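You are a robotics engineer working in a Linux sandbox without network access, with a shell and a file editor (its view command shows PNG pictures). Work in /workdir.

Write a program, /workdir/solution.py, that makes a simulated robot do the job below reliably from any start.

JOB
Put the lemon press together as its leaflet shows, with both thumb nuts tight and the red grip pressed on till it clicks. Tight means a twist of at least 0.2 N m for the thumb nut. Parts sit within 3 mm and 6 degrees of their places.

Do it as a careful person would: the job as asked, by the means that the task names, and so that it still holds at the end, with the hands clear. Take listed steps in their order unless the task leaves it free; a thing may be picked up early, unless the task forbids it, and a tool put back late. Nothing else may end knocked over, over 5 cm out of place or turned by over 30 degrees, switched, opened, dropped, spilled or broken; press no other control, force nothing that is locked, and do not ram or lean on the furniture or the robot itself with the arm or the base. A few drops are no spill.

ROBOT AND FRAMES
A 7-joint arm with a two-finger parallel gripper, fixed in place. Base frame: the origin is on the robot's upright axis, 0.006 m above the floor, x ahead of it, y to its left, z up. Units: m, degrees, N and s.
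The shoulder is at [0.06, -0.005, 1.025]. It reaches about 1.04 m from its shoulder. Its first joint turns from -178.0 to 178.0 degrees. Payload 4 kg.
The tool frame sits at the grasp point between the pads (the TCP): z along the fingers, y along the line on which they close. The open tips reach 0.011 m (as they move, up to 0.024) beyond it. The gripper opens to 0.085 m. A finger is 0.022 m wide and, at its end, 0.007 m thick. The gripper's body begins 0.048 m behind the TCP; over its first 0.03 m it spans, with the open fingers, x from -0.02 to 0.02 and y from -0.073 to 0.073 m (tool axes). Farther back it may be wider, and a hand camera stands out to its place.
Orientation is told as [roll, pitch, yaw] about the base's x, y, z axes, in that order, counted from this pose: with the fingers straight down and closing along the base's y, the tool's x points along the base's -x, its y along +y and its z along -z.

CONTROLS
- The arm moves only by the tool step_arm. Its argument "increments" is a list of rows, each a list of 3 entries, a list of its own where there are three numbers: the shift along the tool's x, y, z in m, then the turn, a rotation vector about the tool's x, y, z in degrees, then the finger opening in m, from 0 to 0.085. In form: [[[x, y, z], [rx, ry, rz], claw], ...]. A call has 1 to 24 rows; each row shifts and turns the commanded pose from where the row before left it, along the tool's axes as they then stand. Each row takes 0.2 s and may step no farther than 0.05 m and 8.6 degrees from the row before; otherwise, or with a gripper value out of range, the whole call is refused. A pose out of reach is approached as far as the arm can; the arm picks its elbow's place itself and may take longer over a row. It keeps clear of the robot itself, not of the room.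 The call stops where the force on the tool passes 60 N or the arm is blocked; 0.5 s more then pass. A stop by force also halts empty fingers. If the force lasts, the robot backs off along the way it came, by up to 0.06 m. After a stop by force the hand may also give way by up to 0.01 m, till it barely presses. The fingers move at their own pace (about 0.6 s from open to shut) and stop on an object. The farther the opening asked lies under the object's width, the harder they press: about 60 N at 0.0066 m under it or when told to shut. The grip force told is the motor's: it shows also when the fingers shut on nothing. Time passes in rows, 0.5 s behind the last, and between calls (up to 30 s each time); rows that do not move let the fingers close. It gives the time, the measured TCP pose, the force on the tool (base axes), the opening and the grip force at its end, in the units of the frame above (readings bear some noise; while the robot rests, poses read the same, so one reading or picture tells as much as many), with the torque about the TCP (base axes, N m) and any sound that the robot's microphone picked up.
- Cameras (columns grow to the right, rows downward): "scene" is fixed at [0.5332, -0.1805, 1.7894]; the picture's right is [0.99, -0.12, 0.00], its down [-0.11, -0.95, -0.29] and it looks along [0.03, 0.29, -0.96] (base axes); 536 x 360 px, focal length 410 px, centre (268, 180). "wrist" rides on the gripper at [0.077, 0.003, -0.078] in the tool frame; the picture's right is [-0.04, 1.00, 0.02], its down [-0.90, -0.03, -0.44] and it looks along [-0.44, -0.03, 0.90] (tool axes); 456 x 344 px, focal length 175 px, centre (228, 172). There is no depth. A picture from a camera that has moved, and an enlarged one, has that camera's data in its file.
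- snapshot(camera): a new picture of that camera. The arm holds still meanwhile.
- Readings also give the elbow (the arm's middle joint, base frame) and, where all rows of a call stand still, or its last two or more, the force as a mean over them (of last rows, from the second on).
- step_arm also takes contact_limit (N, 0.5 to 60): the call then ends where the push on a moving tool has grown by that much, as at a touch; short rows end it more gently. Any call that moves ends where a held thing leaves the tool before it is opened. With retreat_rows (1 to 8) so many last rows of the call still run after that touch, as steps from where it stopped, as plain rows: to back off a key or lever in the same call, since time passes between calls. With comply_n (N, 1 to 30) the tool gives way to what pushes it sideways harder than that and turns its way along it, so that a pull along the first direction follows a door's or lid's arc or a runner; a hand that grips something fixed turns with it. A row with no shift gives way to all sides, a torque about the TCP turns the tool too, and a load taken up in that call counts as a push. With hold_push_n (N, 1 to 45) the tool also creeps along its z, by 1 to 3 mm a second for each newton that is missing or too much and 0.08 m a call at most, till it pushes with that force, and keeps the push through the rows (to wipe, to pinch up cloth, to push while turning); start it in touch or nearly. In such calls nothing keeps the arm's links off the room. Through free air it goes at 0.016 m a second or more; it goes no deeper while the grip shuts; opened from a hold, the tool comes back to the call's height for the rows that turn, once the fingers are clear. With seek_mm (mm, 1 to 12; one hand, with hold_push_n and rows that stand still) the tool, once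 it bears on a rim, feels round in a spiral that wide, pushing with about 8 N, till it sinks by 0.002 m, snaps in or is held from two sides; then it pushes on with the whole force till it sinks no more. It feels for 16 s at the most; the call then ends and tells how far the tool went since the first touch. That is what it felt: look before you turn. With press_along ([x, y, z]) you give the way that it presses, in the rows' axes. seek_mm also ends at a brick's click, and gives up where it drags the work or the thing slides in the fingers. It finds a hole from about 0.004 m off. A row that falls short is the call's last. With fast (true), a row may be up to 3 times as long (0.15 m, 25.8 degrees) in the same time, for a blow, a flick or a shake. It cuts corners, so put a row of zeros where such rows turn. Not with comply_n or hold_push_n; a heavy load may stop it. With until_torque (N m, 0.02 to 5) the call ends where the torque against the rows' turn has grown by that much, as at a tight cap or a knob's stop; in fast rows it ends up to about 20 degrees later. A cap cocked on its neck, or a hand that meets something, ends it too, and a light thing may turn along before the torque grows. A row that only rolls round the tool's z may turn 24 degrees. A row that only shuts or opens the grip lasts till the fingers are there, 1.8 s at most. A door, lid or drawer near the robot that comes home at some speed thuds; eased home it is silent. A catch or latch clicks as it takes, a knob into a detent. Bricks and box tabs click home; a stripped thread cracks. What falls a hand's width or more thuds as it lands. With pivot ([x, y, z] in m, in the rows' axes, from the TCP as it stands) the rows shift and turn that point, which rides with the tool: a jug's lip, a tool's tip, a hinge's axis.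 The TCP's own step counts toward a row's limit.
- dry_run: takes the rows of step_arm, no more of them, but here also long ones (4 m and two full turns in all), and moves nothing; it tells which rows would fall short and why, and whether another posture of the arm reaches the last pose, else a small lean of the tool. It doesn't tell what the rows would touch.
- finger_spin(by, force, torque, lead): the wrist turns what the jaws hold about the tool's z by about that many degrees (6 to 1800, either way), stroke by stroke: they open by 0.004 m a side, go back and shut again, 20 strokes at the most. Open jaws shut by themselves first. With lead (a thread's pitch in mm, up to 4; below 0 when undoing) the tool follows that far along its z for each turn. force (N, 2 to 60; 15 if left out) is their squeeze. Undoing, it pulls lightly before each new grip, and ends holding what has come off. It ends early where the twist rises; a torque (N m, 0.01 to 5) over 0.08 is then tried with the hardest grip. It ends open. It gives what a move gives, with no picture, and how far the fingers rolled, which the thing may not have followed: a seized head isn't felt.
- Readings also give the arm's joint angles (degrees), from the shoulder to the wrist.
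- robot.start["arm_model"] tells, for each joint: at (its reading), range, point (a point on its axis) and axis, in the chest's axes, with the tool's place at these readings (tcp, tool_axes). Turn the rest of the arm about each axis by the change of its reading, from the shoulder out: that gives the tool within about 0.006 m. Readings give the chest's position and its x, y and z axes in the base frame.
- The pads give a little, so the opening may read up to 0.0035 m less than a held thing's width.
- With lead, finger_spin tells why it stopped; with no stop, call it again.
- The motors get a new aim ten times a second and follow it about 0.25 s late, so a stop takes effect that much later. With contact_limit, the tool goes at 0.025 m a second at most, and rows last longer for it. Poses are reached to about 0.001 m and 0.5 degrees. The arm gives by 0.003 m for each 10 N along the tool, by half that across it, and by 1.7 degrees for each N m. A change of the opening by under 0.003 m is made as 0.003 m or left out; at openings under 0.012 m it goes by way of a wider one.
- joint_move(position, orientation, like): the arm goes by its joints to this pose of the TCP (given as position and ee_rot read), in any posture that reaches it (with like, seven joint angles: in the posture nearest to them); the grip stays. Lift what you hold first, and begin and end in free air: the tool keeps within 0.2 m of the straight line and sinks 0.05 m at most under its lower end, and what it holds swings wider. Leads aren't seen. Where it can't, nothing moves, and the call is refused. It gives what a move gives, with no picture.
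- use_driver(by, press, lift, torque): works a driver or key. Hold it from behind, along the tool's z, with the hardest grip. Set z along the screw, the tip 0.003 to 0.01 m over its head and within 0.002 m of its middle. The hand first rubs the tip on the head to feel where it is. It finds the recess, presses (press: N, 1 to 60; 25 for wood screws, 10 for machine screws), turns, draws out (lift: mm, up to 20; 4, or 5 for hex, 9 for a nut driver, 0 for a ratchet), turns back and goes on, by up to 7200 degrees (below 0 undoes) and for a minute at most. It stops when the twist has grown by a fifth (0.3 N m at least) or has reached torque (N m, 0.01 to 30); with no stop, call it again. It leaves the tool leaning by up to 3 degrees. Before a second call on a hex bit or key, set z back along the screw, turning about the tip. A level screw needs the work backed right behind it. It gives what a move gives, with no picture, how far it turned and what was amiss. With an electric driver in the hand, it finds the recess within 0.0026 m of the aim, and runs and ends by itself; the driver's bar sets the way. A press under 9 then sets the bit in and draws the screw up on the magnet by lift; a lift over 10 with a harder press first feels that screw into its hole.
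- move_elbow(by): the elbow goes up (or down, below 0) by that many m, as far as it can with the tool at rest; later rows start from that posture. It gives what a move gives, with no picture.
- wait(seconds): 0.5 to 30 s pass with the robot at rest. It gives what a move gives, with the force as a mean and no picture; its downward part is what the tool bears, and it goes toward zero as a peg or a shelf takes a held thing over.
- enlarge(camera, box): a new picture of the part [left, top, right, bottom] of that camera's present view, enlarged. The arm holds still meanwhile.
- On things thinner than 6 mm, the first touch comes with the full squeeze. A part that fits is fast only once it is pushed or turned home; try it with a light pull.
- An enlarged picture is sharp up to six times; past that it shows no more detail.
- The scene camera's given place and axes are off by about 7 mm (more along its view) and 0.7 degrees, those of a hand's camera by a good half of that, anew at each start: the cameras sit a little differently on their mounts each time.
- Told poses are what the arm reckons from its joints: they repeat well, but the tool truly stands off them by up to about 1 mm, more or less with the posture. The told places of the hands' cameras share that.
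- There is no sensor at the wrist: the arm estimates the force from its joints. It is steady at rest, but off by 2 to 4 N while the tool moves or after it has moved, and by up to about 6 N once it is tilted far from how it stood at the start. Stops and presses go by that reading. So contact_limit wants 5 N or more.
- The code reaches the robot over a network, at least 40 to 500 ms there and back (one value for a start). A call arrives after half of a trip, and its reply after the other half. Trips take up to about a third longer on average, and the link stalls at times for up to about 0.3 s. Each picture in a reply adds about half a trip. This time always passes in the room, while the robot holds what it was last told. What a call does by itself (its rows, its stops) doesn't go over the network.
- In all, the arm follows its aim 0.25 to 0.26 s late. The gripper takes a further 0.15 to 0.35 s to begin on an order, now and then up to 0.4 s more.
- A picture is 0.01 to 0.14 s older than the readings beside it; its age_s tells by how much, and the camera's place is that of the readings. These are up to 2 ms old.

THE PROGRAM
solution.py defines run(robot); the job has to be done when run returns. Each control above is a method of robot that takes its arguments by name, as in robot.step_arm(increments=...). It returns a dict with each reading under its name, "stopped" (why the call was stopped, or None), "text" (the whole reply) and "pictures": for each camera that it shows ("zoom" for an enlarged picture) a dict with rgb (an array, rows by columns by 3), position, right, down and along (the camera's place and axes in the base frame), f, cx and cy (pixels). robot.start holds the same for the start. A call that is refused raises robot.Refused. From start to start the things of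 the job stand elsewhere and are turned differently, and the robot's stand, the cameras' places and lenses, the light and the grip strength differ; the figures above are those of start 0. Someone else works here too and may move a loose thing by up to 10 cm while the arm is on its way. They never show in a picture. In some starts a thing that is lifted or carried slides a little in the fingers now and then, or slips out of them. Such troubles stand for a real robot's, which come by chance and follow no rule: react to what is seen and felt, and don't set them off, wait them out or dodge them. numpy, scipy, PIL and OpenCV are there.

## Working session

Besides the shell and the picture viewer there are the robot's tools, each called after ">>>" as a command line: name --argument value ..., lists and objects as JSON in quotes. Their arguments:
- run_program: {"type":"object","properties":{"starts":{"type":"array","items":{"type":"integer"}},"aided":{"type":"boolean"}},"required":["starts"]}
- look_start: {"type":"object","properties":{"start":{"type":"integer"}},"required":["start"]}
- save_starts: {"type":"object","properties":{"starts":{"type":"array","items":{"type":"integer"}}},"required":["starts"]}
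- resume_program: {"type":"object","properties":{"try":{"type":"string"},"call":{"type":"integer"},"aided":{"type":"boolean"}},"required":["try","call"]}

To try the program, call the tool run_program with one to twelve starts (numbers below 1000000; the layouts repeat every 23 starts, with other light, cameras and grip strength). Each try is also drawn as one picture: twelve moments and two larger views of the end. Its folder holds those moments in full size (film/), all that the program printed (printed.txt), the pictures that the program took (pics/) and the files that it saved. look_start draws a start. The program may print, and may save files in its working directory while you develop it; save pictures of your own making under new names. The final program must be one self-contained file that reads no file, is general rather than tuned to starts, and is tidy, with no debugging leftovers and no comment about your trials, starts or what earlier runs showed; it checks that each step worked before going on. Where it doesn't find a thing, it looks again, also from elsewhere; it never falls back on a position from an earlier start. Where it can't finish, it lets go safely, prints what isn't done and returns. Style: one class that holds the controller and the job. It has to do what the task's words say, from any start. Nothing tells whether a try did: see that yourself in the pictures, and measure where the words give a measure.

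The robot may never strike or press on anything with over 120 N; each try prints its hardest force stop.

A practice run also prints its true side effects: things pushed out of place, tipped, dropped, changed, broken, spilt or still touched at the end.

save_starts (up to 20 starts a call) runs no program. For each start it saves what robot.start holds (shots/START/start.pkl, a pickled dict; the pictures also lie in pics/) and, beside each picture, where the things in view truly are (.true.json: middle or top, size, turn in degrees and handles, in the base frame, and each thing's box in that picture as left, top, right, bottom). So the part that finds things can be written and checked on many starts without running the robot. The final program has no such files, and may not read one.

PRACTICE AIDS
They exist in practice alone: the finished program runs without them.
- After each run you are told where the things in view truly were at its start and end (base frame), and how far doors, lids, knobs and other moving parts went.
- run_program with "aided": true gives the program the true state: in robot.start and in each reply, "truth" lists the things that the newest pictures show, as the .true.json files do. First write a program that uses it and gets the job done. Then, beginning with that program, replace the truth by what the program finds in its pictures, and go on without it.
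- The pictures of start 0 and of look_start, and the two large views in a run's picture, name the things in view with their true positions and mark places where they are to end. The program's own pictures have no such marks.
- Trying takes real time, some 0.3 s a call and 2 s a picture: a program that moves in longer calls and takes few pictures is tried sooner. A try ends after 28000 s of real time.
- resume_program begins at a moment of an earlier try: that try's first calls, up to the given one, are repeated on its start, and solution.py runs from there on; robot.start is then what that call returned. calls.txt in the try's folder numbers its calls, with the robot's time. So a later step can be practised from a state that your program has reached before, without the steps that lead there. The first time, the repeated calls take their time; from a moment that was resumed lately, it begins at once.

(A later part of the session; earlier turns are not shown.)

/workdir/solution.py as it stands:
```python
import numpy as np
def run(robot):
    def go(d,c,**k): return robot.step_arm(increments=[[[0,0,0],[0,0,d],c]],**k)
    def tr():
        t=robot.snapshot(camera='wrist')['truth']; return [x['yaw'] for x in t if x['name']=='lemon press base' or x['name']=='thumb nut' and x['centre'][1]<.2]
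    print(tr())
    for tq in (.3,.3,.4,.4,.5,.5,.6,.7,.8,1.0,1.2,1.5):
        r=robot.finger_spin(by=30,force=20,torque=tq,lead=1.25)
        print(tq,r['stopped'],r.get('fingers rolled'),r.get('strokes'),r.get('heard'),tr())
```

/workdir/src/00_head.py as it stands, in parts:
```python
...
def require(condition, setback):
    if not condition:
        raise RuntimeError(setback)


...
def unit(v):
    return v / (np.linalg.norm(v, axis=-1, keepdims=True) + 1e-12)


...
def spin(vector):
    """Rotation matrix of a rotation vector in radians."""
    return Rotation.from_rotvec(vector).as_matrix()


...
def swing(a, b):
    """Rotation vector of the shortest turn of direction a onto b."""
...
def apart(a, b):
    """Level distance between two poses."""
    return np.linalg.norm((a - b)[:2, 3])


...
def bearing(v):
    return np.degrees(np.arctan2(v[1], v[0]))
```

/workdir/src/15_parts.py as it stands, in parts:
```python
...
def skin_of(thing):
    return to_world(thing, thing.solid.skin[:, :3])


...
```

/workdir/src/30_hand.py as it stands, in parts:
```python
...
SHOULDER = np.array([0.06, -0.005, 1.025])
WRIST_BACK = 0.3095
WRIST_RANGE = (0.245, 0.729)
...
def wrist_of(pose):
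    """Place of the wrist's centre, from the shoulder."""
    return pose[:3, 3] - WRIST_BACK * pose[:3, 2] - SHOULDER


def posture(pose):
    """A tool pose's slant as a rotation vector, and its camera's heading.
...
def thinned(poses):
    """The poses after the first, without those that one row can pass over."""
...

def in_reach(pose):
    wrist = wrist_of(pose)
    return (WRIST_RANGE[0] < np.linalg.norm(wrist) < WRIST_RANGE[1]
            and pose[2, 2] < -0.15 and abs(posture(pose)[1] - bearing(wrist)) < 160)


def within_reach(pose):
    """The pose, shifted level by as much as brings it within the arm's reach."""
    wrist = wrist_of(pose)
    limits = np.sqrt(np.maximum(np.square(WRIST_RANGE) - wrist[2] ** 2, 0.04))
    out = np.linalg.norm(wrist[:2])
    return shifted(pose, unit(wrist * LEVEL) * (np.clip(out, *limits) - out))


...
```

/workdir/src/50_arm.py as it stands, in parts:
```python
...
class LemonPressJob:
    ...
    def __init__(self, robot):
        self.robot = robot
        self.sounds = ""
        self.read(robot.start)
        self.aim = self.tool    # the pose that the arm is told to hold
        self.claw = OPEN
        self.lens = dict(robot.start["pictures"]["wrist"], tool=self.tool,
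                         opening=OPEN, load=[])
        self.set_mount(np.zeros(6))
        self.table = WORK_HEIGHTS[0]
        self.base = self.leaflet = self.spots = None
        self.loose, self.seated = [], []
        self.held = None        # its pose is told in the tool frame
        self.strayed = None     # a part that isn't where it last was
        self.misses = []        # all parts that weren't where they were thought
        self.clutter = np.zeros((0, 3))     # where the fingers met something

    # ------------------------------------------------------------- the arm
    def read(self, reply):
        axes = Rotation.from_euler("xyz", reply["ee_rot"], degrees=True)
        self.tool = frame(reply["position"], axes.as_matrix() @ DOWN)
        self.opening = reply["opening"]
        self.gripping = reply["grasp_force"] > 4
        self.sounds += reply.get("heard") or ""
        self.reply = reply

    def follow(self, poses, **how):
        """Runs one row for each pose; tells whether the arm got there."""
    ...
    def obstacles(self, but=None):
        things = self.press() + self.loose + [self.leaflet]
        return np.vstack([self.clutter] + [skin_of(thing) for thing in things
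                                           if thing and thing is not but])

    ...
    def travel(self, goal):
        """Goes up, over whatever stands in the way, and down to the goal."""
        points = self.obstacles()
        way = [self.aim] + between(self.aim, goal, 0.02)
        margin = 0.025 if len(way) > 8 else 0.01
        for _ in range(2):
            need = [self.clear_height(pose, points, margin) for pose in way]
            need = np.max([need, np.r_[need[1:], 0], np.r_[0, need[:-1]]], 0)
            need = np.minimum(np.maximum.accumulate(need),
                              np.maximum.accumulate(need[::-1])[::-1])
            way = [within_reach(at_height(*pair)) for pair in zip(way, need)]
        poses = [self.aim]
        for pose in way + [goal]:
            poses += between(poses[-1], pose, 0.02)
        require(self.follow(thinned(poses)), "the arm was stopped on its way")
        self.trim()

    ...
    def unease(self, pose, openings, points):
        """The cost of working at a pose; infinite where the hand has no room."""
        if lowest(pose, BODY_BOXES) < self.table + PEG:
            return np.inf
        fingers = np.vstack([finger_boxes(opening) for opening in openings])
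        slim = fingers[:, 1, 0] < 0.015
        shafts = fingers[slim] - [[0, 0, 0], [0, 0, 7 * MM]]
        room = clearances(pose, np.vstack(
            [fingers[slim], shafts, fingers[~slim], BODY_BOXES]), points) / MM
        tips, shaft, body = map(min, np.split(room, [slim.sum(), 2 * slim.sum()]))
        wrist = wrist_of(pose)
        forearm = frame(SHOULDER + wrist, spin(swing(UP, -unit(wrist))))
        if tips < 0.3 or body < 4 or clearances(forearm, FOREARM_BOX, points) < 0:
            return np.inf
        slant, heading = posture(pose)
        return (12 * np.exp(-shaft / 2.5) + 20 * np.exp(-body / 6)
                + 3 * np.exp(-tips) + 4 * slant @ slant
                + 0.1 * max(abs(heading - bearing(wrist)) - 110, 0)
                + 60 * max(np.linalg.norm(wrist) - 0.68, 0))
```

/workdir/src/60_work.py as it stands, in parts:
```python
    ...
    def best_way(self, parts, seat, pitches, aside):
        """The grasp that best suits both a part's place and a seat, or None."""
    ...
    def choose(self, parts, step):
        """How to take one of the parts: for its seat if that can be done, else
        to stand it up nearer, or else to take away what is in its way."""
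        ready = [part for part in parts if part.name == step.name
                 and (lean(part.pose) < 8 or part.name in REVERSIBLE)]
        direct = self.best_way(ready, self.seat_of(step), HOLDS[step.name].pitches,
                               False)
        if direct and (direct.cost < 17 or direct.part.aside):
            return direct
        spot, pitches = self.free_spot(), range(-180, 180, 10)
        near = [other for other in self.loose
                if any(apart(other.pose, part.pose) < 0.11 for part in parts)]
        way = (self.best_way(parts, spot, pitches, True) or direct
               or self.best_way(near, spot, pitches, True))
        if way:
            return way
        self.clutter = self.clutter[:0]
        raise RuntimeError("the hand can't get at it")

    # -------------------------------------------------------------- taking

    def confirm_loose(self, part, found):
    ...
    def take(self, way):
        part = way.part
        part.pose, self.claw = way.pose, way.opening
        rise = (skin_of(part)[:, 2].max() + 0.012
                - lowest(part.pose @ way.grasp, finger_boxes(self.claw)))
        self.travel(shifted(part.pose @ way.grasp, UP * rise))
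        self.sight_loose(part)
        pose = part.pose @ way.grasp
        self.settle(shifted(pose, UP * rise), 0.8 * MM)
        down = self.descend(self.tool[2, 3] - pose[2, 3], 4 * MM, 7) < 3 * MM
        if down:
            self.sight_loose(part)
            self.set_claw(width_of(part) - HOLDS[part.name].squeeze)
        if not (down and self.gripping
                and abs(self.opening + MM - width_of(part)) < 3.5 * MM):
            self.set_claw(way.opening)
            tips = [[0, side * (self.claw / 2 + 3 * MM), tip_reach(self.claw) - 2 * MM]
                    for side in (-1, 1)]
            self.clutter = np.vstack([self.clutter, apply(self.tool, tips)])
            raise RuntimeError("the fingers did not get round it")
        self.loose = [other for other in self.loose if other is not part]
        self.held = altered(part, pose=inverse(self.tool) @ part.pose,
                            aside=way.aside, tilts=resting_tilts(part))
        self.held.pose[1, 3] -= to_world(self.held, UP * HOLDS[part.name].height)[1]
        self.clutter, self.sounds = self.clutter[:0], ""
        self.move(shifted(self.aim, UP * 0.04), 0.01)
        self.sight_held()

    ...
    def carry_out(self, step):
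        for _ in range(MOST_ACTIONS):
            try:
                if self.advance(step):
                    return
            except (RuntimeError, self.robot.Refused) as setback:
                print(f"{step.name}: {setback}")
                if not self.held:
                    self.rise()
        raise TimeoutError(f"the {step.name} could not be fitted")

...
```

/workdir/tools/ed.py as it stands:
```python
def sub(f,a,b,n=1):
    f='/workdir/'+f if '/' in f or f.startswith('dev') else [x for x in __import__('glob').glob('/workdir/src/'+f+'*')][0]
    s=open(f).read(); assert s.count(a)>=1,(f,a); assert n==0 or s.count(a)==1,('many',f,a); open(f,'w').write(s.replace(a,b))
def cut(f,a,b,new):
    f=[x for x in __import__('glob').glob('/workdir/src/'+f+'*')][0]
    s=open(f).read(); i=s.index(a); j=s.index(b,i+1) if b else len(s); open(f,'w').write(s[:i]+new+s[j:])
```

```bash
cd /workdir && python3 - <<'E'
exec(open('/workdir/tools/ed.py').read())
cut('30','def in_reach','def within_reach','''def forearm_of(pose):
    """The way that the forearm points, with the elbow up."""
    wrist = wrist_of(pose)
    span = np.linalg.norm(wrist)
    cos = (span ** 2 + FOREARM ** 2 - UPPER_ARM ** 2) / (2 * span * FOREARM)
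    under = unit(wrist * wrist[2] / span ** 2 - UP)
    return wrist / span * cos + under * np.sqrt(max(1 - cos ** 2, 0))


def in_reach(pose):
    wrist = wrist_of(pose)
    return (WRIST_RANGE[0] < np.linalg.norm(wrist) < WRIST_RANGE[1]
            and pose[2, 2] < -0.15 and forearm_of(pose) @ pose[:3, 2] > -0.38
            and abs(posture(pose)[1] - bearing(wrist)) < 160)


''')
sub('30','WRIST_BACK = 0.3095','UPPER_ARM, FOREARM, WRIST_BACK = 0.4208, 0.3144, 0.3095')
sub('50','spin(swing(UP, -unit(wrist))))','spin(swing(UP, -forearm_of(pose))))')
sub('50','''        self.clutter = np.zeros((0, 3))     # where the fingers met something
''','''        self.balked = []        # poses of the tool that failed in this step
''')
sub('50','''np.vstack([self.clutter] + [skin_of(thing) for thing in things
                                           if thing and thing is not but])''','''np.vstack([np.zeros((0, 3))] + [skin_of(thing) for thing in things
                                               if thing and thing is not but])''')
sub('50','''        slant, heading = posture(pose)
        return (12 * np.exp(-shaft / 2.5) + 20 * np.exp(-body / 6)
''','''        slant, heading = posture(pose)
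        alike = sum((pose[:3, 1] @ other[:3, 1]) ** 6 for other in self.balked
                    if apart(pose, other) < 0.06)
        return (12 * np.exp(-shaft / 2.5) + 20 * np.exp(-body / 6) + 10 * alike
''')
sub('50','''        require(self.follow(thinned(poses)), "the arm was stopped on its way")
''','''        if not self.follow(thinned(poses)):
            self.balked.append(goal)
            raise RuntimeError("the arm was stopped on its way")
''')
sub('60','''        if direct and (direct.cost < 17 or direct.part.aside):
            return direct
''','''        if direct and (direct.cost < 17 or direct.part.aside or self.balked):
            return direct
''')
cut('60','        near = [other for other in self.loose\n','\n    # -------------------------------------------------------------- taking','''        way = self.best_way(parts, spot, pitches, True)
        if direct and not (way and way.cost + 10 < direct.cost):
            return direct
        near = [other for other in self.loose
                if any(apart(other.pose, part.pose) < 0.11 for part in parts)]
        way = way or self.best_way(near, spot, pitches, True)
        require(way, "the hand can't get at it")
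        return way
''')
cut('60','            tips = [[0, side','            raise RuntimeError("the fingers did','            self.balked.append(pose)\n')
sub('60','self.clutter, self.sounds = self.clutter[:0], ""','self.sounds = ""')
sub('60','''        for _ in range(MOST_ACTIONS):''','''        self.balked = []
        for _ in range(MOST_ACTIONS):''')
E
cat > tools/build.sh <<'E'
#!/bin/bash
# build.sh [dev|final] [extra files]
cd /workdir; m=$1; shift
if [ "$m" = final ]; then cat src/*.py > solution.py; else cat src/*.py dev_log.py "$@" > solution.py; fi
python3 -c "import ast;ast.parse(open('solution.py').read())" && wc -l solution.py
E
chmod +x tools/build.sh; tools/build.sh dev
(timeout 560 python3 tools/t_plan.py 0 2 > /tmp/a.txt 2>&1 & timeout 560 python3 tools/t_plan.py 5 6 > /tmp/b.txt 2>&1; wait); cat /tmp/a.txt /tmp/b.txt | grep -v "s 14 brid"; python3 -m pyflakes solution.py 2>&1 | head
```

```text
1975 solution.py
  5s sleev c8 p-40 | sleev c9 p-40 | beake c2 p0 | bridg c2 p0 | strai c9 p10 | cone c9 p0 | plung c3 p20 | sleev c6 p0 | sleev c6 p0 | cross c2 p0 | bush c9 p30 | nut c1 p0 | nut c2 p0 | grip c3 p20
  6s sleev c8 p-40 | sleev c9 p-40 | beake c2 p0 | bridg c3 p0 | strai c2 p0 | cone c11 p10 | plung c2 p20 | sleev c6 p0 | sleev c6 p0 | cross c1 p0 | bush c2 p0 | nut c1 p0 | nut c3 p0 | grip c34 p70 STAGE L47 | grip c2 p20 STAGE L0 | grip c0 p0
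  6s sleev c9 p-40 | sleev c25 p-70 | beake c2 p0 | bridg c3 p0 | strai c2 p0 | cone c8 p0 | plung c0 p0 | sleev c6 p0 | sleev c6 p0 | cross c2 p0 | bush c5 p10 | nut c1 p0 | nut c1 p0 | grip c0 p0
  5s sleev c8 p-40 | sleev c13 p-40 | beake c2 p0 | bridg c3 p0 | strai c9 p10 | cone c10 p0 | plung c6 p40 | sleev c6 p0 | sleev c6 p10 | cross c1 p0 | bush c8 p30 | nut c1 p0 | nut c3 p0 | grip c2 p20
python3.13: No module named pyflakes
```

```bash
cd /workdir && ls -la . src tools && wc -l src/*.py && cat tools/build.sh
```

```text
.:
total 152
drwxr-xr-x  8 agent agent  4096 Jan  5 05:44 .
drwxr-xr-x 22 root  root   4096 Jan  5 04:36 ..
-rw-r--r--  1 agent agent  1738 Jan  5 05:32 dev_aided.py
-rw-r--r--  1 agent agent  5441 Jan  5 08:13 dev_log.py
-rw-r--r--  1 agent agent  1056 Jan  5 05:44 dev_reach.py
-rw-r--r--  1 agent agent   975 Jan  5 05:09 dev_survey.py
-rw-r--r--  1 agent agent  3013 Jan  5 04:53 lib0.py
drwxr-xr-x  2 agent agent  4096 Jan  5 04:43 pics
drwxr-xr-x 25 agent agent  4096 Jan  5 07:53 runs
drwxr-xr-x 34 agent agent  4096 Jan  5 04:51 shots
-rw-r--r--  1 agent agent 91017 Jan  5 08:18 solution.py
drwxr-xr-x  2 agent agent  4096 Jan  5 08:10 src
drwxr-xr-x  3 agent agent  4096 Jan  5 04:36 start0
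drwxr-xr-x  2 agent agent  4096 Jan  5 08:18 tools

src:
total 112
drwxr-xr-x 2 agent agent  4096 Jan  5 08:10 .
drwxr-xr-x 8 agent agent  4096 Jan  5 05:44 ..
-rw-r--r-- 1 agent agent  3129 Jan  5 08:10 00_head.py
-rw-r--r-- 1 agent agent  7112 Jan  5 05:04 10_shapes.py
-rw-r--r-- 1 agent agent  8030 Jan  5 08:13 15_parts.py
-rw-r--r-- 1 agent agent  7756 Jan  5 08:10 20_vision.py
-rw-r--r-- 1 agent agent  6061 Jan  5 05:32 22_calibrate.py
-rw-r--r-- 1 agent agent  9726 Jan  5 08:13 24_search.py
-rw-r--r-- 1 agent agent  6383 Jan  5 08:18 30_hand.py
-rw-r--r-- 1 agent agent 10302 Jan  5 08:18 50_arm.py
-rw-r--r-- 1 agent agent  6098 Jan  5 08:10 55_find.py
-rw-r--r-- 1 agent agent 20931 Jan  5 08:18 60_work.py
-rw-r--r-- 1 agent agent    48 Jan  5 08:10 90_run.py

tools:
total 108
drwxr-xr-x 2 agent agent 4096 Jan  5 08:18 .
drwxr-xr-x 8 agent agent 4096 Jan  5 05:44 ..
-rwxr-xr-x 1 agent agent  264 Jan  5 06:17 L.sh
-rw-r--r-- 1 agent agent 3551 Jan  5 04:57 ba0.py
-rwxr-xr-x 1 agent agent  263 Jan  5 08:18 build.sh
-rw-r--r-- 1 agent agent 5879 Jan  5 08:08 common.py
-rw-r--r-- 1 agent agent  465 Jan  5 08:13 ed.py
-rw-r--r-- 1 agent agent  816 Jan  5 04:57 lg.py
-rw-r--r-- 1 agent agent  595 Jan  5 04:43 mos.py
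-rw-r--r-- 1 agent agent 1069 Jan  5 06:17 moves.py
-rw-r--r-- 1 agent agent 2534 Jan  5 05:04 sf1.py
-rw-r--r-- 1 agent agent 2446 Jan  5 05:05 sf2.py
-rw-r--r-- 1 agent agent 2165 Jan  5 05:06 sf3.py
-rw-r--r-- 1 agent agent 3533 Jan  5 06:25 sf4.py
-rw-r--r-- 1 agent agent 1127 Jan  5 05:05 sfc.py
-rw-r--r-- 1 agent agent  670 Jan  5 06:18 stat.py
-rw-r--r-- 1 agent agent  727 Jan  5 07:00 t_base.py
-rw-r--r-- 1 agent agent 1279 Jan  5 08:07 t_base2.py
-rw-r--r-- 1 agent agent 1045 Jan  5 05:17 t_cal.py
-rw-r--r-- 1 agent agent 1408 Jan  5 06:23 t_det.py
-rw-r--r-- 1 agent agent  383 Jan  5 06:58 t_first.py
-rw-r--r-- 1 agent agent  617 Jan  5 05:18 t_fit.py
-rw-r--r-- 1 agent agent  791 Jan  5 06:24 t_grip.py
-rw-r--r-- 1 agent agent  743 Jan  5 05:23 t_leaf.py
-rw-r--r-- 1 agent agent 1619 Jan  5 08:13 t_plan.py
-rw-r--r-- 1 agent agent  480 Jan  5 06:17 v.py
  115 src/00_head.py
  155 src/10_shapes.py
  189 src/15_parts.py
  162 src/20_vision.py
  121 src/22_calibrate.py
  208 src/24_search.py
  155 src/30_hand.py
  223 src/50_arm.py
  122 src/55_find.py
  441 src/60_work.py
    2 src/90_run.py
 1893 total
#!/bin/bash
# build.sh [dev|final] [extra files]
cd /workdir; m=$1; shift
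if [ "$m" = final ]; then cat src/*.py > solution.py; else cat src/*.py dev_log.py "$@" > solution.py; fi
python3 -c "import ast;ast.parse(open('solution.py').read())" && wc -l solution.py
```

```bash
cd /workdir && cat src/00_head.py src/15_parts.py
```

```text
"""Assembles the lemon press in the order of its leaflet.

The hand camera is calibrated on a first survey of the table. Every part is
then found and measured by fitting the edges of its model to the pictures: on
the table, in the fingers, and once more in its seat.
"""
import colorsys
import contextlib
import functools
import itertools
from types import SimpleNamespace

import cv2
import numpy as np
from scipy.linalg import eigvalsh
from scipy.sparse import coo_matrix
from scipy.sparse.csgraph import connected_components
from scipy.spatial import cKDTree
from scipy.spatial.transform import Rotation

MM = 0.001
UP = np.array([0.0, 0.0, 1.0])
LEVEL = np.array([1.0, 1.0, 0.0])
WORK_HEIGHTS = (0.66, 1.05)     # the table and all on it are sought in between
TABLE_HEIGHTS = np.arange(0.68, 0.81, 0.008)
BOARD, RAIL, PEG = 0.0115, 0.019, 0.03      # their heights over the table
SEEN = 0.25     # the share of its edges that has to show of a thing
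MOST_ACTIONS = 18   # takes, puts and checks that one step of the leaflet gets


def require(condition, setback):
    if not condition:
        raise RuntimeError(setback)


# ---------------------------------------------------------------- geometry

def unit(v):
    return v / (np.linalg.norm(v, axis=-1, keepdims=True) + 1e-12)


def wrap(degrees, period=360.0):
    return (degrees + period / 2) % period - period / 2


def turn(axis, degrees):
    """Rotation matrix about the axis 'x', 'y' or 'z'."""
    i, j = {"x": (1, 2), "y": (2, 0), "z": (0, 1)}[axis]
    cos, sin = np.cos(np.radians(degrees)), np.sin(np.radians(degrees))
    axes = np.eye(3)
    axes[i, i], axes[i, j], axes[j, i], axes[j, j] = cos, -sin, sin, cos
    return axes


def spin(vector):
    """Rotation matrix of a rotation vector in radians."""
    return Rotation.from_rotvec(vector).as_matrix()


def rotvec(axes):
    return Rotation.from_matrix(axes).as_rotvec()


def swing(a, b):
    """Rotation vector of the shortest turn of direction a onto b."""
    axis = np.cross(a, b)
    size = np.linalg.norm(axis)
    if size < 1e-9:
        axis = np.cross(a, np.roll(a, 1))
    return unit(axis) * np.arctan2(size, np.dot(a, b))


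def frame(position=(0, 0, 0), axes=None):
    pose = np.eye(4)
    pose[:3, 3] = position
    if axes is not None:
        pose[:3, :3] = axes
    return pose


def inverse(pose):
    return frame(-pose[:3, 3] @ pose[:3, :3], pose[:3, :3].T)


def shifted(pose, by):
    return frame(pose[:3, 3] + by, pose[:3, :3])


def apply(pose, points):
    return np.asarray(points) @ pose[:3, :3].T + pose[:3, 3]


def at_height(pose, height):
    return shifted(pose, UP * (height - pose[2, 3]))


def apart(a, b):
    """Level distance between two poses."""
    return np.linalg.norm((a - b)[:2, 3])


def angle_between(a, b):
    return np.degrees(np.arccos(np.clip((np.sum(a[:3, :3] * b[:3, :3]) - 1) / 2,
                                        -1, 1)))


def lean(pose):
    """Degrees by which a pose's z axis stands off the vertical."""
    return np.degrees(np.arccos(np.clip(pose[2, 2], -1, 1)))


def bearing(v):
    return np.degrees(np.arctan2(v[1], v[0]))


# ------------------------------------------------------------------- parts
# Lengths are those of the drawing in mm; the real parts share one scale.

ROD_X, ROD_TOP = 68.0, 191.0
USUAL_SCALE = 0.96


def rod(x, foot):
    return turned([(0, foot, 0), (3.75, foot, 0), (3.75, 177.9, 0),
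                   (3.93, 178, 1), (3.93, 188, 0), (2.85, ROD_TOP, 1),
                   (0, ROD_TOP, 0)], x)


def base_plate():
    corners = [arc(x * 65.8, y * 26, 28.5, 90 * i, 90 * i + 90)
               for i, (x, y) in enumerate([(1, 1), (-1, 1), (-1, -1), (1, -1)])]
    ring = turned([(26.1, 18, 0.4), (30.7, 18, 0.4), (30.7, 23, 0.6),
                   (27.5, 23, 0.6)], outline=0.6)
    return joined(plate([np.vstack(corners)], 3, 16.3), ring)


def sleeve(radius, height, outline):
    return turned([(5.4, 0, 0.5), (radius, 0, outline), (radius, height, 1),
                   (5.4, height, 0.5), (4.35, height - 1.15, 1),
                   (4.35, 1.15, 1)], outline=outline)


def thumb_nut():
    angles = np.radians(np.arange(0, 360, 5.0))
    lobes = (14.39 + 0.62 * np.cos(6 * angles)) * [np.cos(angles), np.sin(angles)]
    hole = 4.56 * np.c_[np.cos(angles), -np.sin(angles)][::12]
    collar = turned([(4, 0, 0), (9, 0, 0.5), (9, 5, 0), (4, 5, 0)], outline=0)
    return joined(plate([lobes.T, hole], 5, 16), collar)


def kind(solid, height, colour, **more):
    """A kind of part. Its looks repeat after period degrees, or it is round.
    It stands at one of its tilts, or lies at a fallen one."""
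    return SimpleNamespace(**{
        "solid": solid, "height": height * MM, "colour": colour, "count": 1,
        "period": 0, "tilts": (0,), "fallen": (), "rough": 0.2 * MM,
        "least_lean": 2, **more})


# hue and its spread in degrees, least and most saturation, most lightness
COLOURS = {"yellow": (48, 12, 0.4, 1, 9), "orange": (28, 8, 0.65, 1, 9),
           "red": (2, 8, 0.55, 1, 9), "brass": (40, 12, 0.5, 1, 9),
           "black": (0, 180, 0, 0.42, 0.62), "steel": (0, 180, 0, 0.6, 9),
           "white": (0, 180, 0, 0.4, 9)}
KINDS = {       # the largest first, as they are searched for
    "base": kind(joined(base_plate(), rod(-ROD_X, 18), rod(ROD_X, 18)),
                 ROD_TOP, "yellow", period=180),
    "ring bridge": kind(bar(ROD_X, 14, 38, 26, 4.55, 7.8), 8, "yellow",
                        period=180),
    "crossbar": kind(bar(ROD_X, 11.7, 18.75, 10.3, 4.65, 9.7), 10, "black",
                     period=180),
    "pip strainer": kind(
        turned([(0, 0, 0), (25, 0, 1), (25, 6, 0), (38.15, 6, 1),
                (39.15, 24, 1), (36.7, 24, 0.5), (35.2, 9.9, 0.2),
                (4, 9.9, 0.3), (4, 18.1, 0.3), (1.7, 21, 0.3), (0, 21, 0)]),
        24, "white"),
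    "domed plunger": kind(
        turned([(0, 0, 0), (33.6, 0, 0.2), (33.6, 25.8, 1), (19.1, 43.5, 0),
                (5.95, 45.2, 0.5), (5.95, 107.8, 1), (4.8, 109.1, 1),
                (3, 109.1, 0.3), (3, 117.5, 1), (1.4, 120, 1), (0, 120, 0)],
               outline=0.5), 120, "steel", fallen=(108,)),
    "steel beaker": kind(
        turned([(0, 0, 0), (24.9, 0, 0.2), (27.35, 50.3, 1), (26, 50.3, 1),
                (23.4, 1.7, 0.3), (0, 1.7, 0)], outline=0.2), 52, "steel",
        fallen=(87,)),
    "palm grip": kind(
        turned([(0, 0, 0), (10.8, 0, 0), (18.8, 8, 0), (21.1, 13, 0),
                (21.1, 19, 0), (20.3, 23.8, 0), (15.8, 27.9, 0), (8, 29.3, 0),
                (0, 30, 0)]), 30, "red", tilts=(0, 47), rough=0.3 * MM,
        least_lean=12),
    "reamer cone": kind(
        turned([(0, 0, 0), (22.2, 0, 1), (21.9, 8.2, 0), (21, 16.4, 0),
                (18.8, 24.6, 0), (12.7, 31.7, 0), (5.1, 35.8, 0),
                (0, 37.6, 0)]), 37.6, "orange", fallen=(95,), rough=0.5 * MM,
        least_lean=10),
    "guide bush": kind(
        turned([(6.55, 0, 0.5), (9.5, 0, 0.5), (9.5, 10, 0), (14, 10, 1),
                (14, 20, 1), (7, 20, 0.5), (6.55, 19.4, 1)]), 20, "brass",
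        fallen=(90,)),
    "thumb nut": kind(thumb_nut(), 16, "black", count=2, period=60,
                      fallen=(90,)),
    "short sleeve": kind(sleeve(9.35, 60, 1), 60, "black", count=2,
                         fallen=(90,)),
    "long sleeve": kind(sleeve(8, 82, 0.25), 82, "steel", count=2,
                        fallen=(90,)),
}
REVERSIBLE = ("short sleeve", "long sleeve")
ANY_PITCH = range(-70, 71, 10)


def hold(width, height, bite, **more):
    """How a part is held: its width there, and the point of its axis that
    lies by bite behind the finger tips. It may be let go by one of its drops
    above its seat, where a rod, peg or stem already guides it."""
    return SimpleNamespace(**{
        "width": width * MM, "height": height * MM, "bite": bite * MM,
        "pitches": range(-40, 51, 10), "squeeze": 7 * MM, "drops": (0,), **more})


HOLDS = {
    "steel beaker": hold(53.6, 46, 9, squeeze=4.5 * MM),
    "short sleeve": hold(18.7, 51, 8, pitches=ANY_PITCH, drops=(0, 30, 66)),
    "ring bridge": hold(76, 4, 6, pitches=range(-20, 31, 10)),
    "pip strainer": hold(78.2, 21, 9, squeeze=4.5 * MM),
    "reamer cone": hold(44, 9, 4, drops=(0, 3, 6)),
    "domed plunger": hold(11.9, 88, 14, pitches=ANY_PITCH),
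    "long sleeve": hold(16, 70, 11, pitches=ANY_PITCH),
    "crossbar": hold(37.8, 5, 6.5, pitches=range(-20, 31, 10)),
    "guide bush": hold(28, 16, 3.5, drops=(0, 2, 4, 6)),
    "thumb nut": hold(29, 11, 6, pitches=(0,)),
    "palm grip": hold(42, 16, 8)}


def step(name, side, entry, caught, foot, guides=()):
    """A step of the leaflet, by the heights of the part's foot: at entry it
    meets its guides (the rods, unless parts are named), below caught they hold
    it safely, and at foot it is home."""
    return SimpleNamespace(name=name, x=side * ROD_X * MM, entry=entry * MM,
                           caught=caught * MM, foot=foot * MM, guides=guides)


STEPS = [
    step("short sleeve", -1, ROD_TOP, 170, 18),
    step("short sleeve", 1, ROD_TOP, 170, 18),
    step("steel beaker", 0, 23, 20.5, 18, ["base"]),
    step("ring bridge", 0, ROD_TOP, 170, 78),
    step("pip strainer", 0, 86, 82.5, 80, ["ring bridge"]),
    step("reamer cone", 0, 101, 97.5, 90, ["pip strainer"]),
    step("domed plunger", 0, 104, 94, 90, ["pip strainer"]),
    step("long sleeve", -1, ROD_TOP, 170, 86),
    step("long sleeve", 1, ROD_TOP, 170, 86),
    step("crossbar", 0, 199, 183, 168),
    step("guide bush", 0, 199, 175.5, 168, ["domed plunger", "crossbar"]),
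    step("thumb nut", -1, ROD_TOP, 187.5, 178),
    step("thumb nut", 1, ROD_TOP, 187.5, 178),
    step("palm grip", 0, 210, 205, 199, ["domed plunger"])]
ROD_TIP = rod(0, 172)
FEELING = [turn("z", 137.5 * i) @ [0.65 * MM * np.sqrt(max(i - 1, 0)), 0, 0]
           for i in range(12)]      # a spiral of aims round a seat
THREAD_LEAD = 1.25
NUT_TORQUE = 0.6    # 0.2 N m and ample room for the error of the wrist's reading


def make_thing(name, pose, scale):
    return SimpleNamespace(name=name, solid=KINDS[name].solid, pose=pose,
                           scale=scale, rough=KINDS[name].rough, aside=False)


def altered(thing, **changes):
    return SimpleNamespace(**{**vars(thing), **changes})


def to_world(thing, points):
    return apply(thing.pose, np.asarray(points) * thing.scale)


def to_local(thing, points):
    return apply(inverse(thing.pose), points) / thing.scale


def skin_of(thing):
    return to_world(thing, thing.solid.skin[:, :3])


def middle_of(thing):
    return to_world(thing, UP * KINDS[thing.name].height / 2)


def width_of(part):
    return HOLDS[part.name].width * part.scale


def resting_tilts(part):
    """How a part may be set down: upright, as it lay, or half way round."""
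    tilt = lean(part.pose)
    return (0,) + (90, -90) * (tilt > 130).item() + (tilt, -tilt) * (tilt > 8).item()


def swung(thing, axes, pivot=None):
    """The thing turned further by these axes, about a pivot or its middle."""
    pivot = middle_of(thing) if pivot is None else pivot
    return altered(thing, pose=frame(pivot - axes @ pivot, axes) @ thing.pose)
```

```bash
cd /workdir && cat src/50_arm.py src/55_find.py
```

```text
# --------------------------------------------------------------------- job

class LemonPressJob:
    """Controller of the arm and its camera, and the assembly done with them.

    A RuntimeError is a setback, after which the step is tried again from how
    things then stand. A TimeoutError ends the job.
    """

    def __init__(self, robot):
        self.robot = robot
        self.sounds = ""
        self.read(robot.start)
        self.aim = self.tool    # the pose that the arm is told to hold
        self.claw = OPEN
        self.lens = dict(robot.start["pictures"]["wrist"], tool=self.tool,
                         opening=OPEN, load=[])
        self.set_mount(np.zeros(6))
        self.table = WORK_HEIGHTS[0]
        self.base = self.leaflet = self.spots = None
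        self.loose, self.seated = [], []
        self.held = None        # its pose is told in the tool frame
        self.strayed = None     # a part that isn't where it last was
        self.misses = []        # all parts that weren't where they were thought
        self.balked = []        # poses of the tool that failed in this step

    # ------------------------------------------------------------- the arm

    def read(self, reply):
        axes = Rotation.from_euler("xyz", reply["ee_rot"], degrees=True)
        self.tool = frame(reply["position"], axes.as_matrix() @ DOWN)
        self.opening = reply["opening"]
        self.gripping = reply["grasp_force"] > 4
        self.sounds += reply.get("heard") or ""
        self.reply = reply

    def follow(self, poses, **how):
        """Runs one row for each pose; tells whether the arm got there."""
        for first in range(0, len(poses), 24):
            way = [self.aim] + poses[first:first + 24]
            rows = [inverse(a) @ b for a, b in zip(way, way[1:])]
            self.read(self.robot.step_arm(increments=[
                [row[:3, 3].tolist(), np.degrees(rotvec(row[:3, :3])).tolist(),
                 self.claw] for row in rows], **how))
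            short = bool(self.reply["stopped"] or angle_between(way[-1], self.tool) > 4
                         or np.linalg.norm((way[-1] - self.tool)[:3, 3]) > 0.01)
            self.aim = (way[-1] if not short else self.tool if not how
                        else at_height(way[-1], self.tool[2, 3]))
            if self.held and not self.gripping:
                self.strayed, self.held = self.in_hand()[0], None
                raise RuntimeError("it slipped out of the fingers")
            if short:
                return False
        return True

    def move(self, goal, pace=0.045, **how):
        return self.follow(between(self.aim, goal, pace), **how)

    def trim(self):
        """In free air: corrects the aim, which drifts as the rows add up."""
        error = inverse(self.aim) @ self.tool
        gain = 0.5 if np.linalg.norm(error[:3, 3]) < 1.3 * MM else 0.85
        self.aim = self.aim @ frame(gain * error[:3, 3],
                                    spin(gain * rotvec(error[:3, :3])))

    def settle(self, goal, tolerance):
        """Brings the measured pose of the TCP, or of a held part, to the goal."""
        point = self.held.pose if self.held else frame()
        for _ in range(4):
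            self.move(goal, 0.01)
            error = apart(self.tool @ point, goal @ point)
            if error < tolerance:
                break
            require(error < 4 * MM, "the hand is held back")
            self.trim()

    def descend(self, by, pace, limit):
        """Goes straight down, unless it meets something; tells how far short."""
        goal = self.tool[2, 3] - by
        while by > 0.5 * MM:
            self.move(shifted(self.aim, -UP * by), pace, contact_limit=limit)
            short = self.tool[2, 3] - goal
            if short < 1.5 * MM:
                return short
            if self.tool[2, 3] - self.aim[2, 3] > 1.5 * MM:
                self.move(at_height(self.aim, self.tool[2, 3] - 0.5 * MM))
            if by - short < 2 * MM:
                return short
            by = short
        return 0

    def set_claw(self, opening):
        self.claw = float(np.clip(opening, 0, OPEN))
        self.follow([self.aim])

    def unwind(self):
        """Rises clear of the table and turns the last joint to its middle."""
        self.move(at_height(self.aim, WORK_HEIGHTS[1] + 0.05))
        angle = self.reply["joint angles"][6]
        count = int(abs(angle) / 20) + 1
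        self.follow([self.aim @ frame(axes=turn("z", angle * (i + 1) / count))
                     for i in range(count)])

    # ---------------------------------------------------------- the camera

    def set_mount(self, mount):
        self.mount = mount
        self.sample_view = make_view(self.lens, mount)

    def view_from(self, tool):
        """The camera's data as they would be with the tool at this pose."""
        view = self.sample_view
        change = tool @ inverse(view.tool)
        return altered(view, eye=apply(change, view.eye), tool=tool,
                       axes=view.axes @ change[:3, :3].T, opening=self.opening,
                       load=self.in_hand(tool))

    def picture(self, points=None, zoom=6.0):
        """A picture from the hand, enlarged round the points that are given."""
        if points is None:
            picture = self.robot.snapshot(camera="wrist")["pictures"]["wrist"]
        else:
            pixels = project(self.view_from(self.tool), np.atleast_2d(points))[0]
            middle = np.array([self.lens["cx"], self.lens["cy"]])
            low, high = np.clip([pixels.min(0), pixels.max(0)], 0, 2 * middle)
            share = ((0.6 * (high - low) + 5) / middle).max()
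            half = middle * np.clip(share, 1 / zoom, 0.95)
            spot = np.clip((low + high) / 2, half, 2 * middle - half)
            box = np.r_[spot - half, spot + half].tolist()
            reply = self.robot.enlarge(camera="wrist", box=box)
            picture = reply["pictures"]["zoom"]
        return dict(picture, tool=self.tool, opening=self.opening,
                    load=self.in_hand())

    def view(self, points=None, zoom=6.0):
        return make_view(self.picture(points, zoom), self.mount)

    # ------------------------------------------------------ keeping clear

    def press(self):
        return [self.base] + self.seated

    def in_hand(self, tool=None):
        """The held part, if any, as it stands in the base frame."""
        tool = self.tool if tool is None else tool
        return [altered(part, pose=tool @ part.pose)
                for part in [self.held] if part]

    def neighbours(self, part):
        return [thing for thing in self.press() + self.loose
                if thing is not part and apart(thing.pose, part.pose) < 0.2]

    def obstacles(self, but=None):
        things = self.press() + self.loose + [self.leaflet]
        return np.vstack([np.zeros((0, 3))] + [skin_of(thing) for thing in things
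                                               if thing and thing is not but])

    def clear_height(self, pose, points, margin):
        """The least height of the TCP at which hand and load pass over all."""
        boxes = [BODY_BOXES, finger_boxes(self.opening), finger_boxes(self.claw)]
        if self.held:
            skin = skin_of(self.held)
            boxes.append([[skin.min(0), skin.max(0)]])
        boxes = np.vstack(boxes)
        return pose[2, 3] + max(headroom(pose, boxes, points, margin),
                                self.table + PEG + margin - lowest(pose, boxes))

    def clear(self, pose, margin=0.014):
        """The nearest pose above this one that is in reach and in free air."""
        points = self.obstacles()
        for _ in range(3):
            height = self.clear_height(pose, points, margin)
            pose = within_reach(at_height(pose, height))
        return pose

    def travel(self, goal):
        """Goes up, over whatever stands in the way, and down to the goal."""
        points = self.obstacles()
        way = [self.aim] + between(self.aim, goal, 0.02)
        margin = 0.025 if len(way) > 8 else 0.01
        for _ in range(2):
            need = [self.clear_height(pose, points, margin) for pose in way]
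            need = np.max([need, np.r_[need[1:], 0], np.r_[0, need[:-1]]], 0)
            need = np.minimum(np.maximum.accumulate(need),
                              np.maximum.accumulate(need[::-1])[::-1])
            way = [within_reach(at_height(*pair)) for pair in zip(way, need)]
        poses = [self.aim]
        for pose in way + [goal]:
            poses += between(poses[-1], pose, 0.02)
        if not self.follow(thinned(poses)):
            self.balked.append(goal)
            raise RuntimeError("the arm was stopped on its way")
        self.trim()

    def rise(self):
        """Goes straight up until the hand is higher than the press."""
        height = max(self.aim[2, 3], self.table + 0.28)
        self.follow([within_reach(pose) for pose in
                     between(self.aim, at_height(self.aim, height), 0.02)])
        self.trim()

    def unease(self, pose, openings, points):
        """The cost of working at a pose; infinite where the hand has no room."""
        if lowest(pose, BODY_BOXES) < self.table + PEG:
            return np.inf
        fingers = np.vstack([finger_boxes(opening) for opening in openings])
        slim = fingers[:, 1, 0] < 0.015
        shafts = fingers[slim] - [[0, 0, 0], [0, 0, 7 * MM]]
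        room = clearances(pose, np.vstack(
            [fingers[slim], shafts, fingers[~slim], BODY_BOXES]), points) / MM
        tips, shaft, body = map(min, np.split(room, [slim.sum(), 2 * slim.sum()]))
        wrist = wrist_of(pose)
        forearm = frame(SHOULDER + wrist, spin(swing(UP, -forearm_of(pose))))
        if tips < 0.3 or body < 4 or clearances(forearm, FOREARM_BOX, points) < 0:
            return np.inf
        slant, heading = posture(pose)
        alike = sum((pose[:3, 1] @ other[:3, 1]) ** 6 for other in self.balked
                    if apart(pose, other) < 0.06)
        return (12 * np.exp(-shaft / 2.5) + 20 * np.exp(-body / 6) + 10 * alike
                + 3 * np.exp(-tips) + 4 * slant @ slant
                + 0.1 * max(abs(heading - bearing(wrist)) - 110, 0)
                + 60 * max(np.linalg.norm(wrist) - 0.68, 0))

    # ----------------------------------------------------------- searching

    def spot_base(self):
        """The base's bearing, roughly, from wide views of the robot's front."""
        views = []
        for i, azimuth in enumerate(range(30, -31, -15)):
            radius, pitch = (0.55, 40) if i % 2 else (0.45, 18)
            self.travel(polar_pose(azimuth, radius, WORK_HEIGHTS[1] + 0.07, 0, pitch))
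            views.append(self.view())
        space = edge_space(views, SHOULDER + [0.45, 0, 0], 0.7, 4 * MM)
        guesses = proposals(space, "base", USUAL_SCALE, TABLE_HEIGHTS[::2], [0])
        best = max(itertools.islice(guesses, 8),
                   key=lambda guess: guess.score - 0.3 * off_colour(guess, views))
        return bearing(best.pose[:3, 3] - SHOULDER)

    def sweep(self, azimuth):
        """Wide and enlarged pictures of the table to both sides of a bearing."""
        wide, tiles = [], []
        for heading, stops in ((-90, range(-38, 63, 20)), (90, range(52, -49, -20))):
            for i, stop in enumerate(stops):
                self.travel(self.clear(polar_pose(
                    azimuth + stop, 0.55, WORK_HEIGHTS[1] + 0.03, heading,
                    6 if i % 2 else 18)))
                wide.append(self.picture())
                under = bearing(self.view_from(self.tool).eye - SHOULDER)
                for radius in (0.41, 0.75):
                    spot = polar_pose(under, radius, TABLE_HEIGHTS.mean(), 0, 0)
                    tiles.append(self.picture(spot[:3, 3], 2))
        return wide, tiles

    def survey(self):
        """Calibrates the camera and finds the base, the leaflet and the parts."""
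        self.unwind()
        pictures, tiles = [], []
        for azimuth in (self.spot_base(), -25, 25):
            wide, more = self.sweep(azimuth)
            pictures, tiles = pictures + wide + more, tiles + more
            mount, features = calibrate(pictures)
            views = [make_view(tile, mount) for tile in tiles]
            space = edge_space(views, SHOULDER + [0.45, 0, 0], 0.7, 4 * MM)
            base = find_base(space, USUAL_SCALE, TABLE_HEIGHTS)
            if base.support > SEEN:
                break
        else:
            raise TimeoutError("the base is nowhere to be seen")
        self.set_mount(mount)
        self.base, self.table = base, base.pose[2, 3]
        self.leaflet = leaflet_among(features, self.table)
        space = self.take_stock(views, base.pose[:3, 3], 0.64)
        self.spots = spots_amid(space, [base] + self.loose, self.table)

    def missing(self, name):
        things = self.press() + self.loose + self.in_hand()
        return KINDS[name].count - sum(thing.name == name for thing in things)

    def take_stock(self, views, centre, half):
        """Adds those of the missing parts that the views show round a centre."""
        space = edge_space(views, centre, half, 2 * MM)
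        for attitudes, name in itertools.product(("tilts", "fallen"), KINDS):
            if not self.missing(name):
                continue
            floors = self.table + np.array(
                [0, BOARD, RAIL] if KINDS[name].period == 180 else [0, BOARD])
            found = [part for tilt in getattr(KINDS[name], attitudes)
                     for part in candidates(space, name, self.base.scale, floors,
                                            [tilt], self.press() + self.loose)]
            for part in found:
                part.merit -= 0.15 * sum(miss.name == name and overlap(miss, part)
                                         for miss in self.misses)
            for part in sorted(found, key=lambda part: -part.merit):
                if (part.merit > 0.2 and self.missing(name)
                        and not any(overlap(part, other) for other in self.loose)):
                    self.loose.append(part)
        return space

    def look_round(self, spot):
        """Views from above of the table round a spot."""
        spot = np.r_[spot[:2], self.table]
        azimuth = bearing(spot - SHOULDER)
        side = np.copysign(1, posture(self.aim)[1] - azimuth)
        views = []
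        for out, aside in ((-1, -1), (1, -1), (1, 0), (-1, 0), (-1, 1), (1, 1)):
            offset = turn("z", azimuth) @ [0.06 * out, 0.1 * (aside - side), 0.29]
            self.travel(self.clear(frame(spot + offset,
                                         hand_axes(azimuth + 90 * side, 15))))
            views.append(self.view(spot, 1.5))
        return views

    def locate(self, name):
        """The loose parts of a kind. A missing one is looked for near where
        one last was, and then all over the table."""
        strayed, self.strayed = self.strayed, None
        if strayed:
            spot = strayed.pose[:3, 3]
            self.take_stock(self.look_round(spot), spot, 0.24)
        if self.missing(name):
            spot = self.base.pose[:3, 3]
            _, tiles = self.sweep(bearing(spot - SHOULDER) + np.random.uniform(-9, 9))
            self.take_stock([make_view(tile, self.mount) for tile in tiles],
                            spot, 0.7)
        parts = [part for part in self.loose if part.name == name]
        require(parts, "it is nowhere to be seen")
        return parts

    def shift_press(self, base_pose):
        change = base_pose @ inverse(self.base.pose)
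        for thing in self.press():
            thing.pose = change @ thing.pose

    def confirm_press(self, base):
        """Where a fit doesn't show the press, finds it anew."""
        if base.support > 0.7 * SEEN:
            return
        spot = self.base.pose[:3, 3]
        space = edge_space(self.look_round(spot), spot, 0.25, 4 * MM)
        base = find_base(space, self.base.scale, [self.table])
        require(base.support > 0.5 * SEEN, "the press is nowhere to be seen")
        yaw = wrap(bearing(base.pose[:, 0]) - bearing(self.base.pose[:, 0]), 180)
        self.shift_press(frame(np.r_[base.pose[:2, 3], self.table],
                               turn("z", yaw) @ self.base.pose[:3, :3]))
        raise RuntimeError("the press was not in its place")
```

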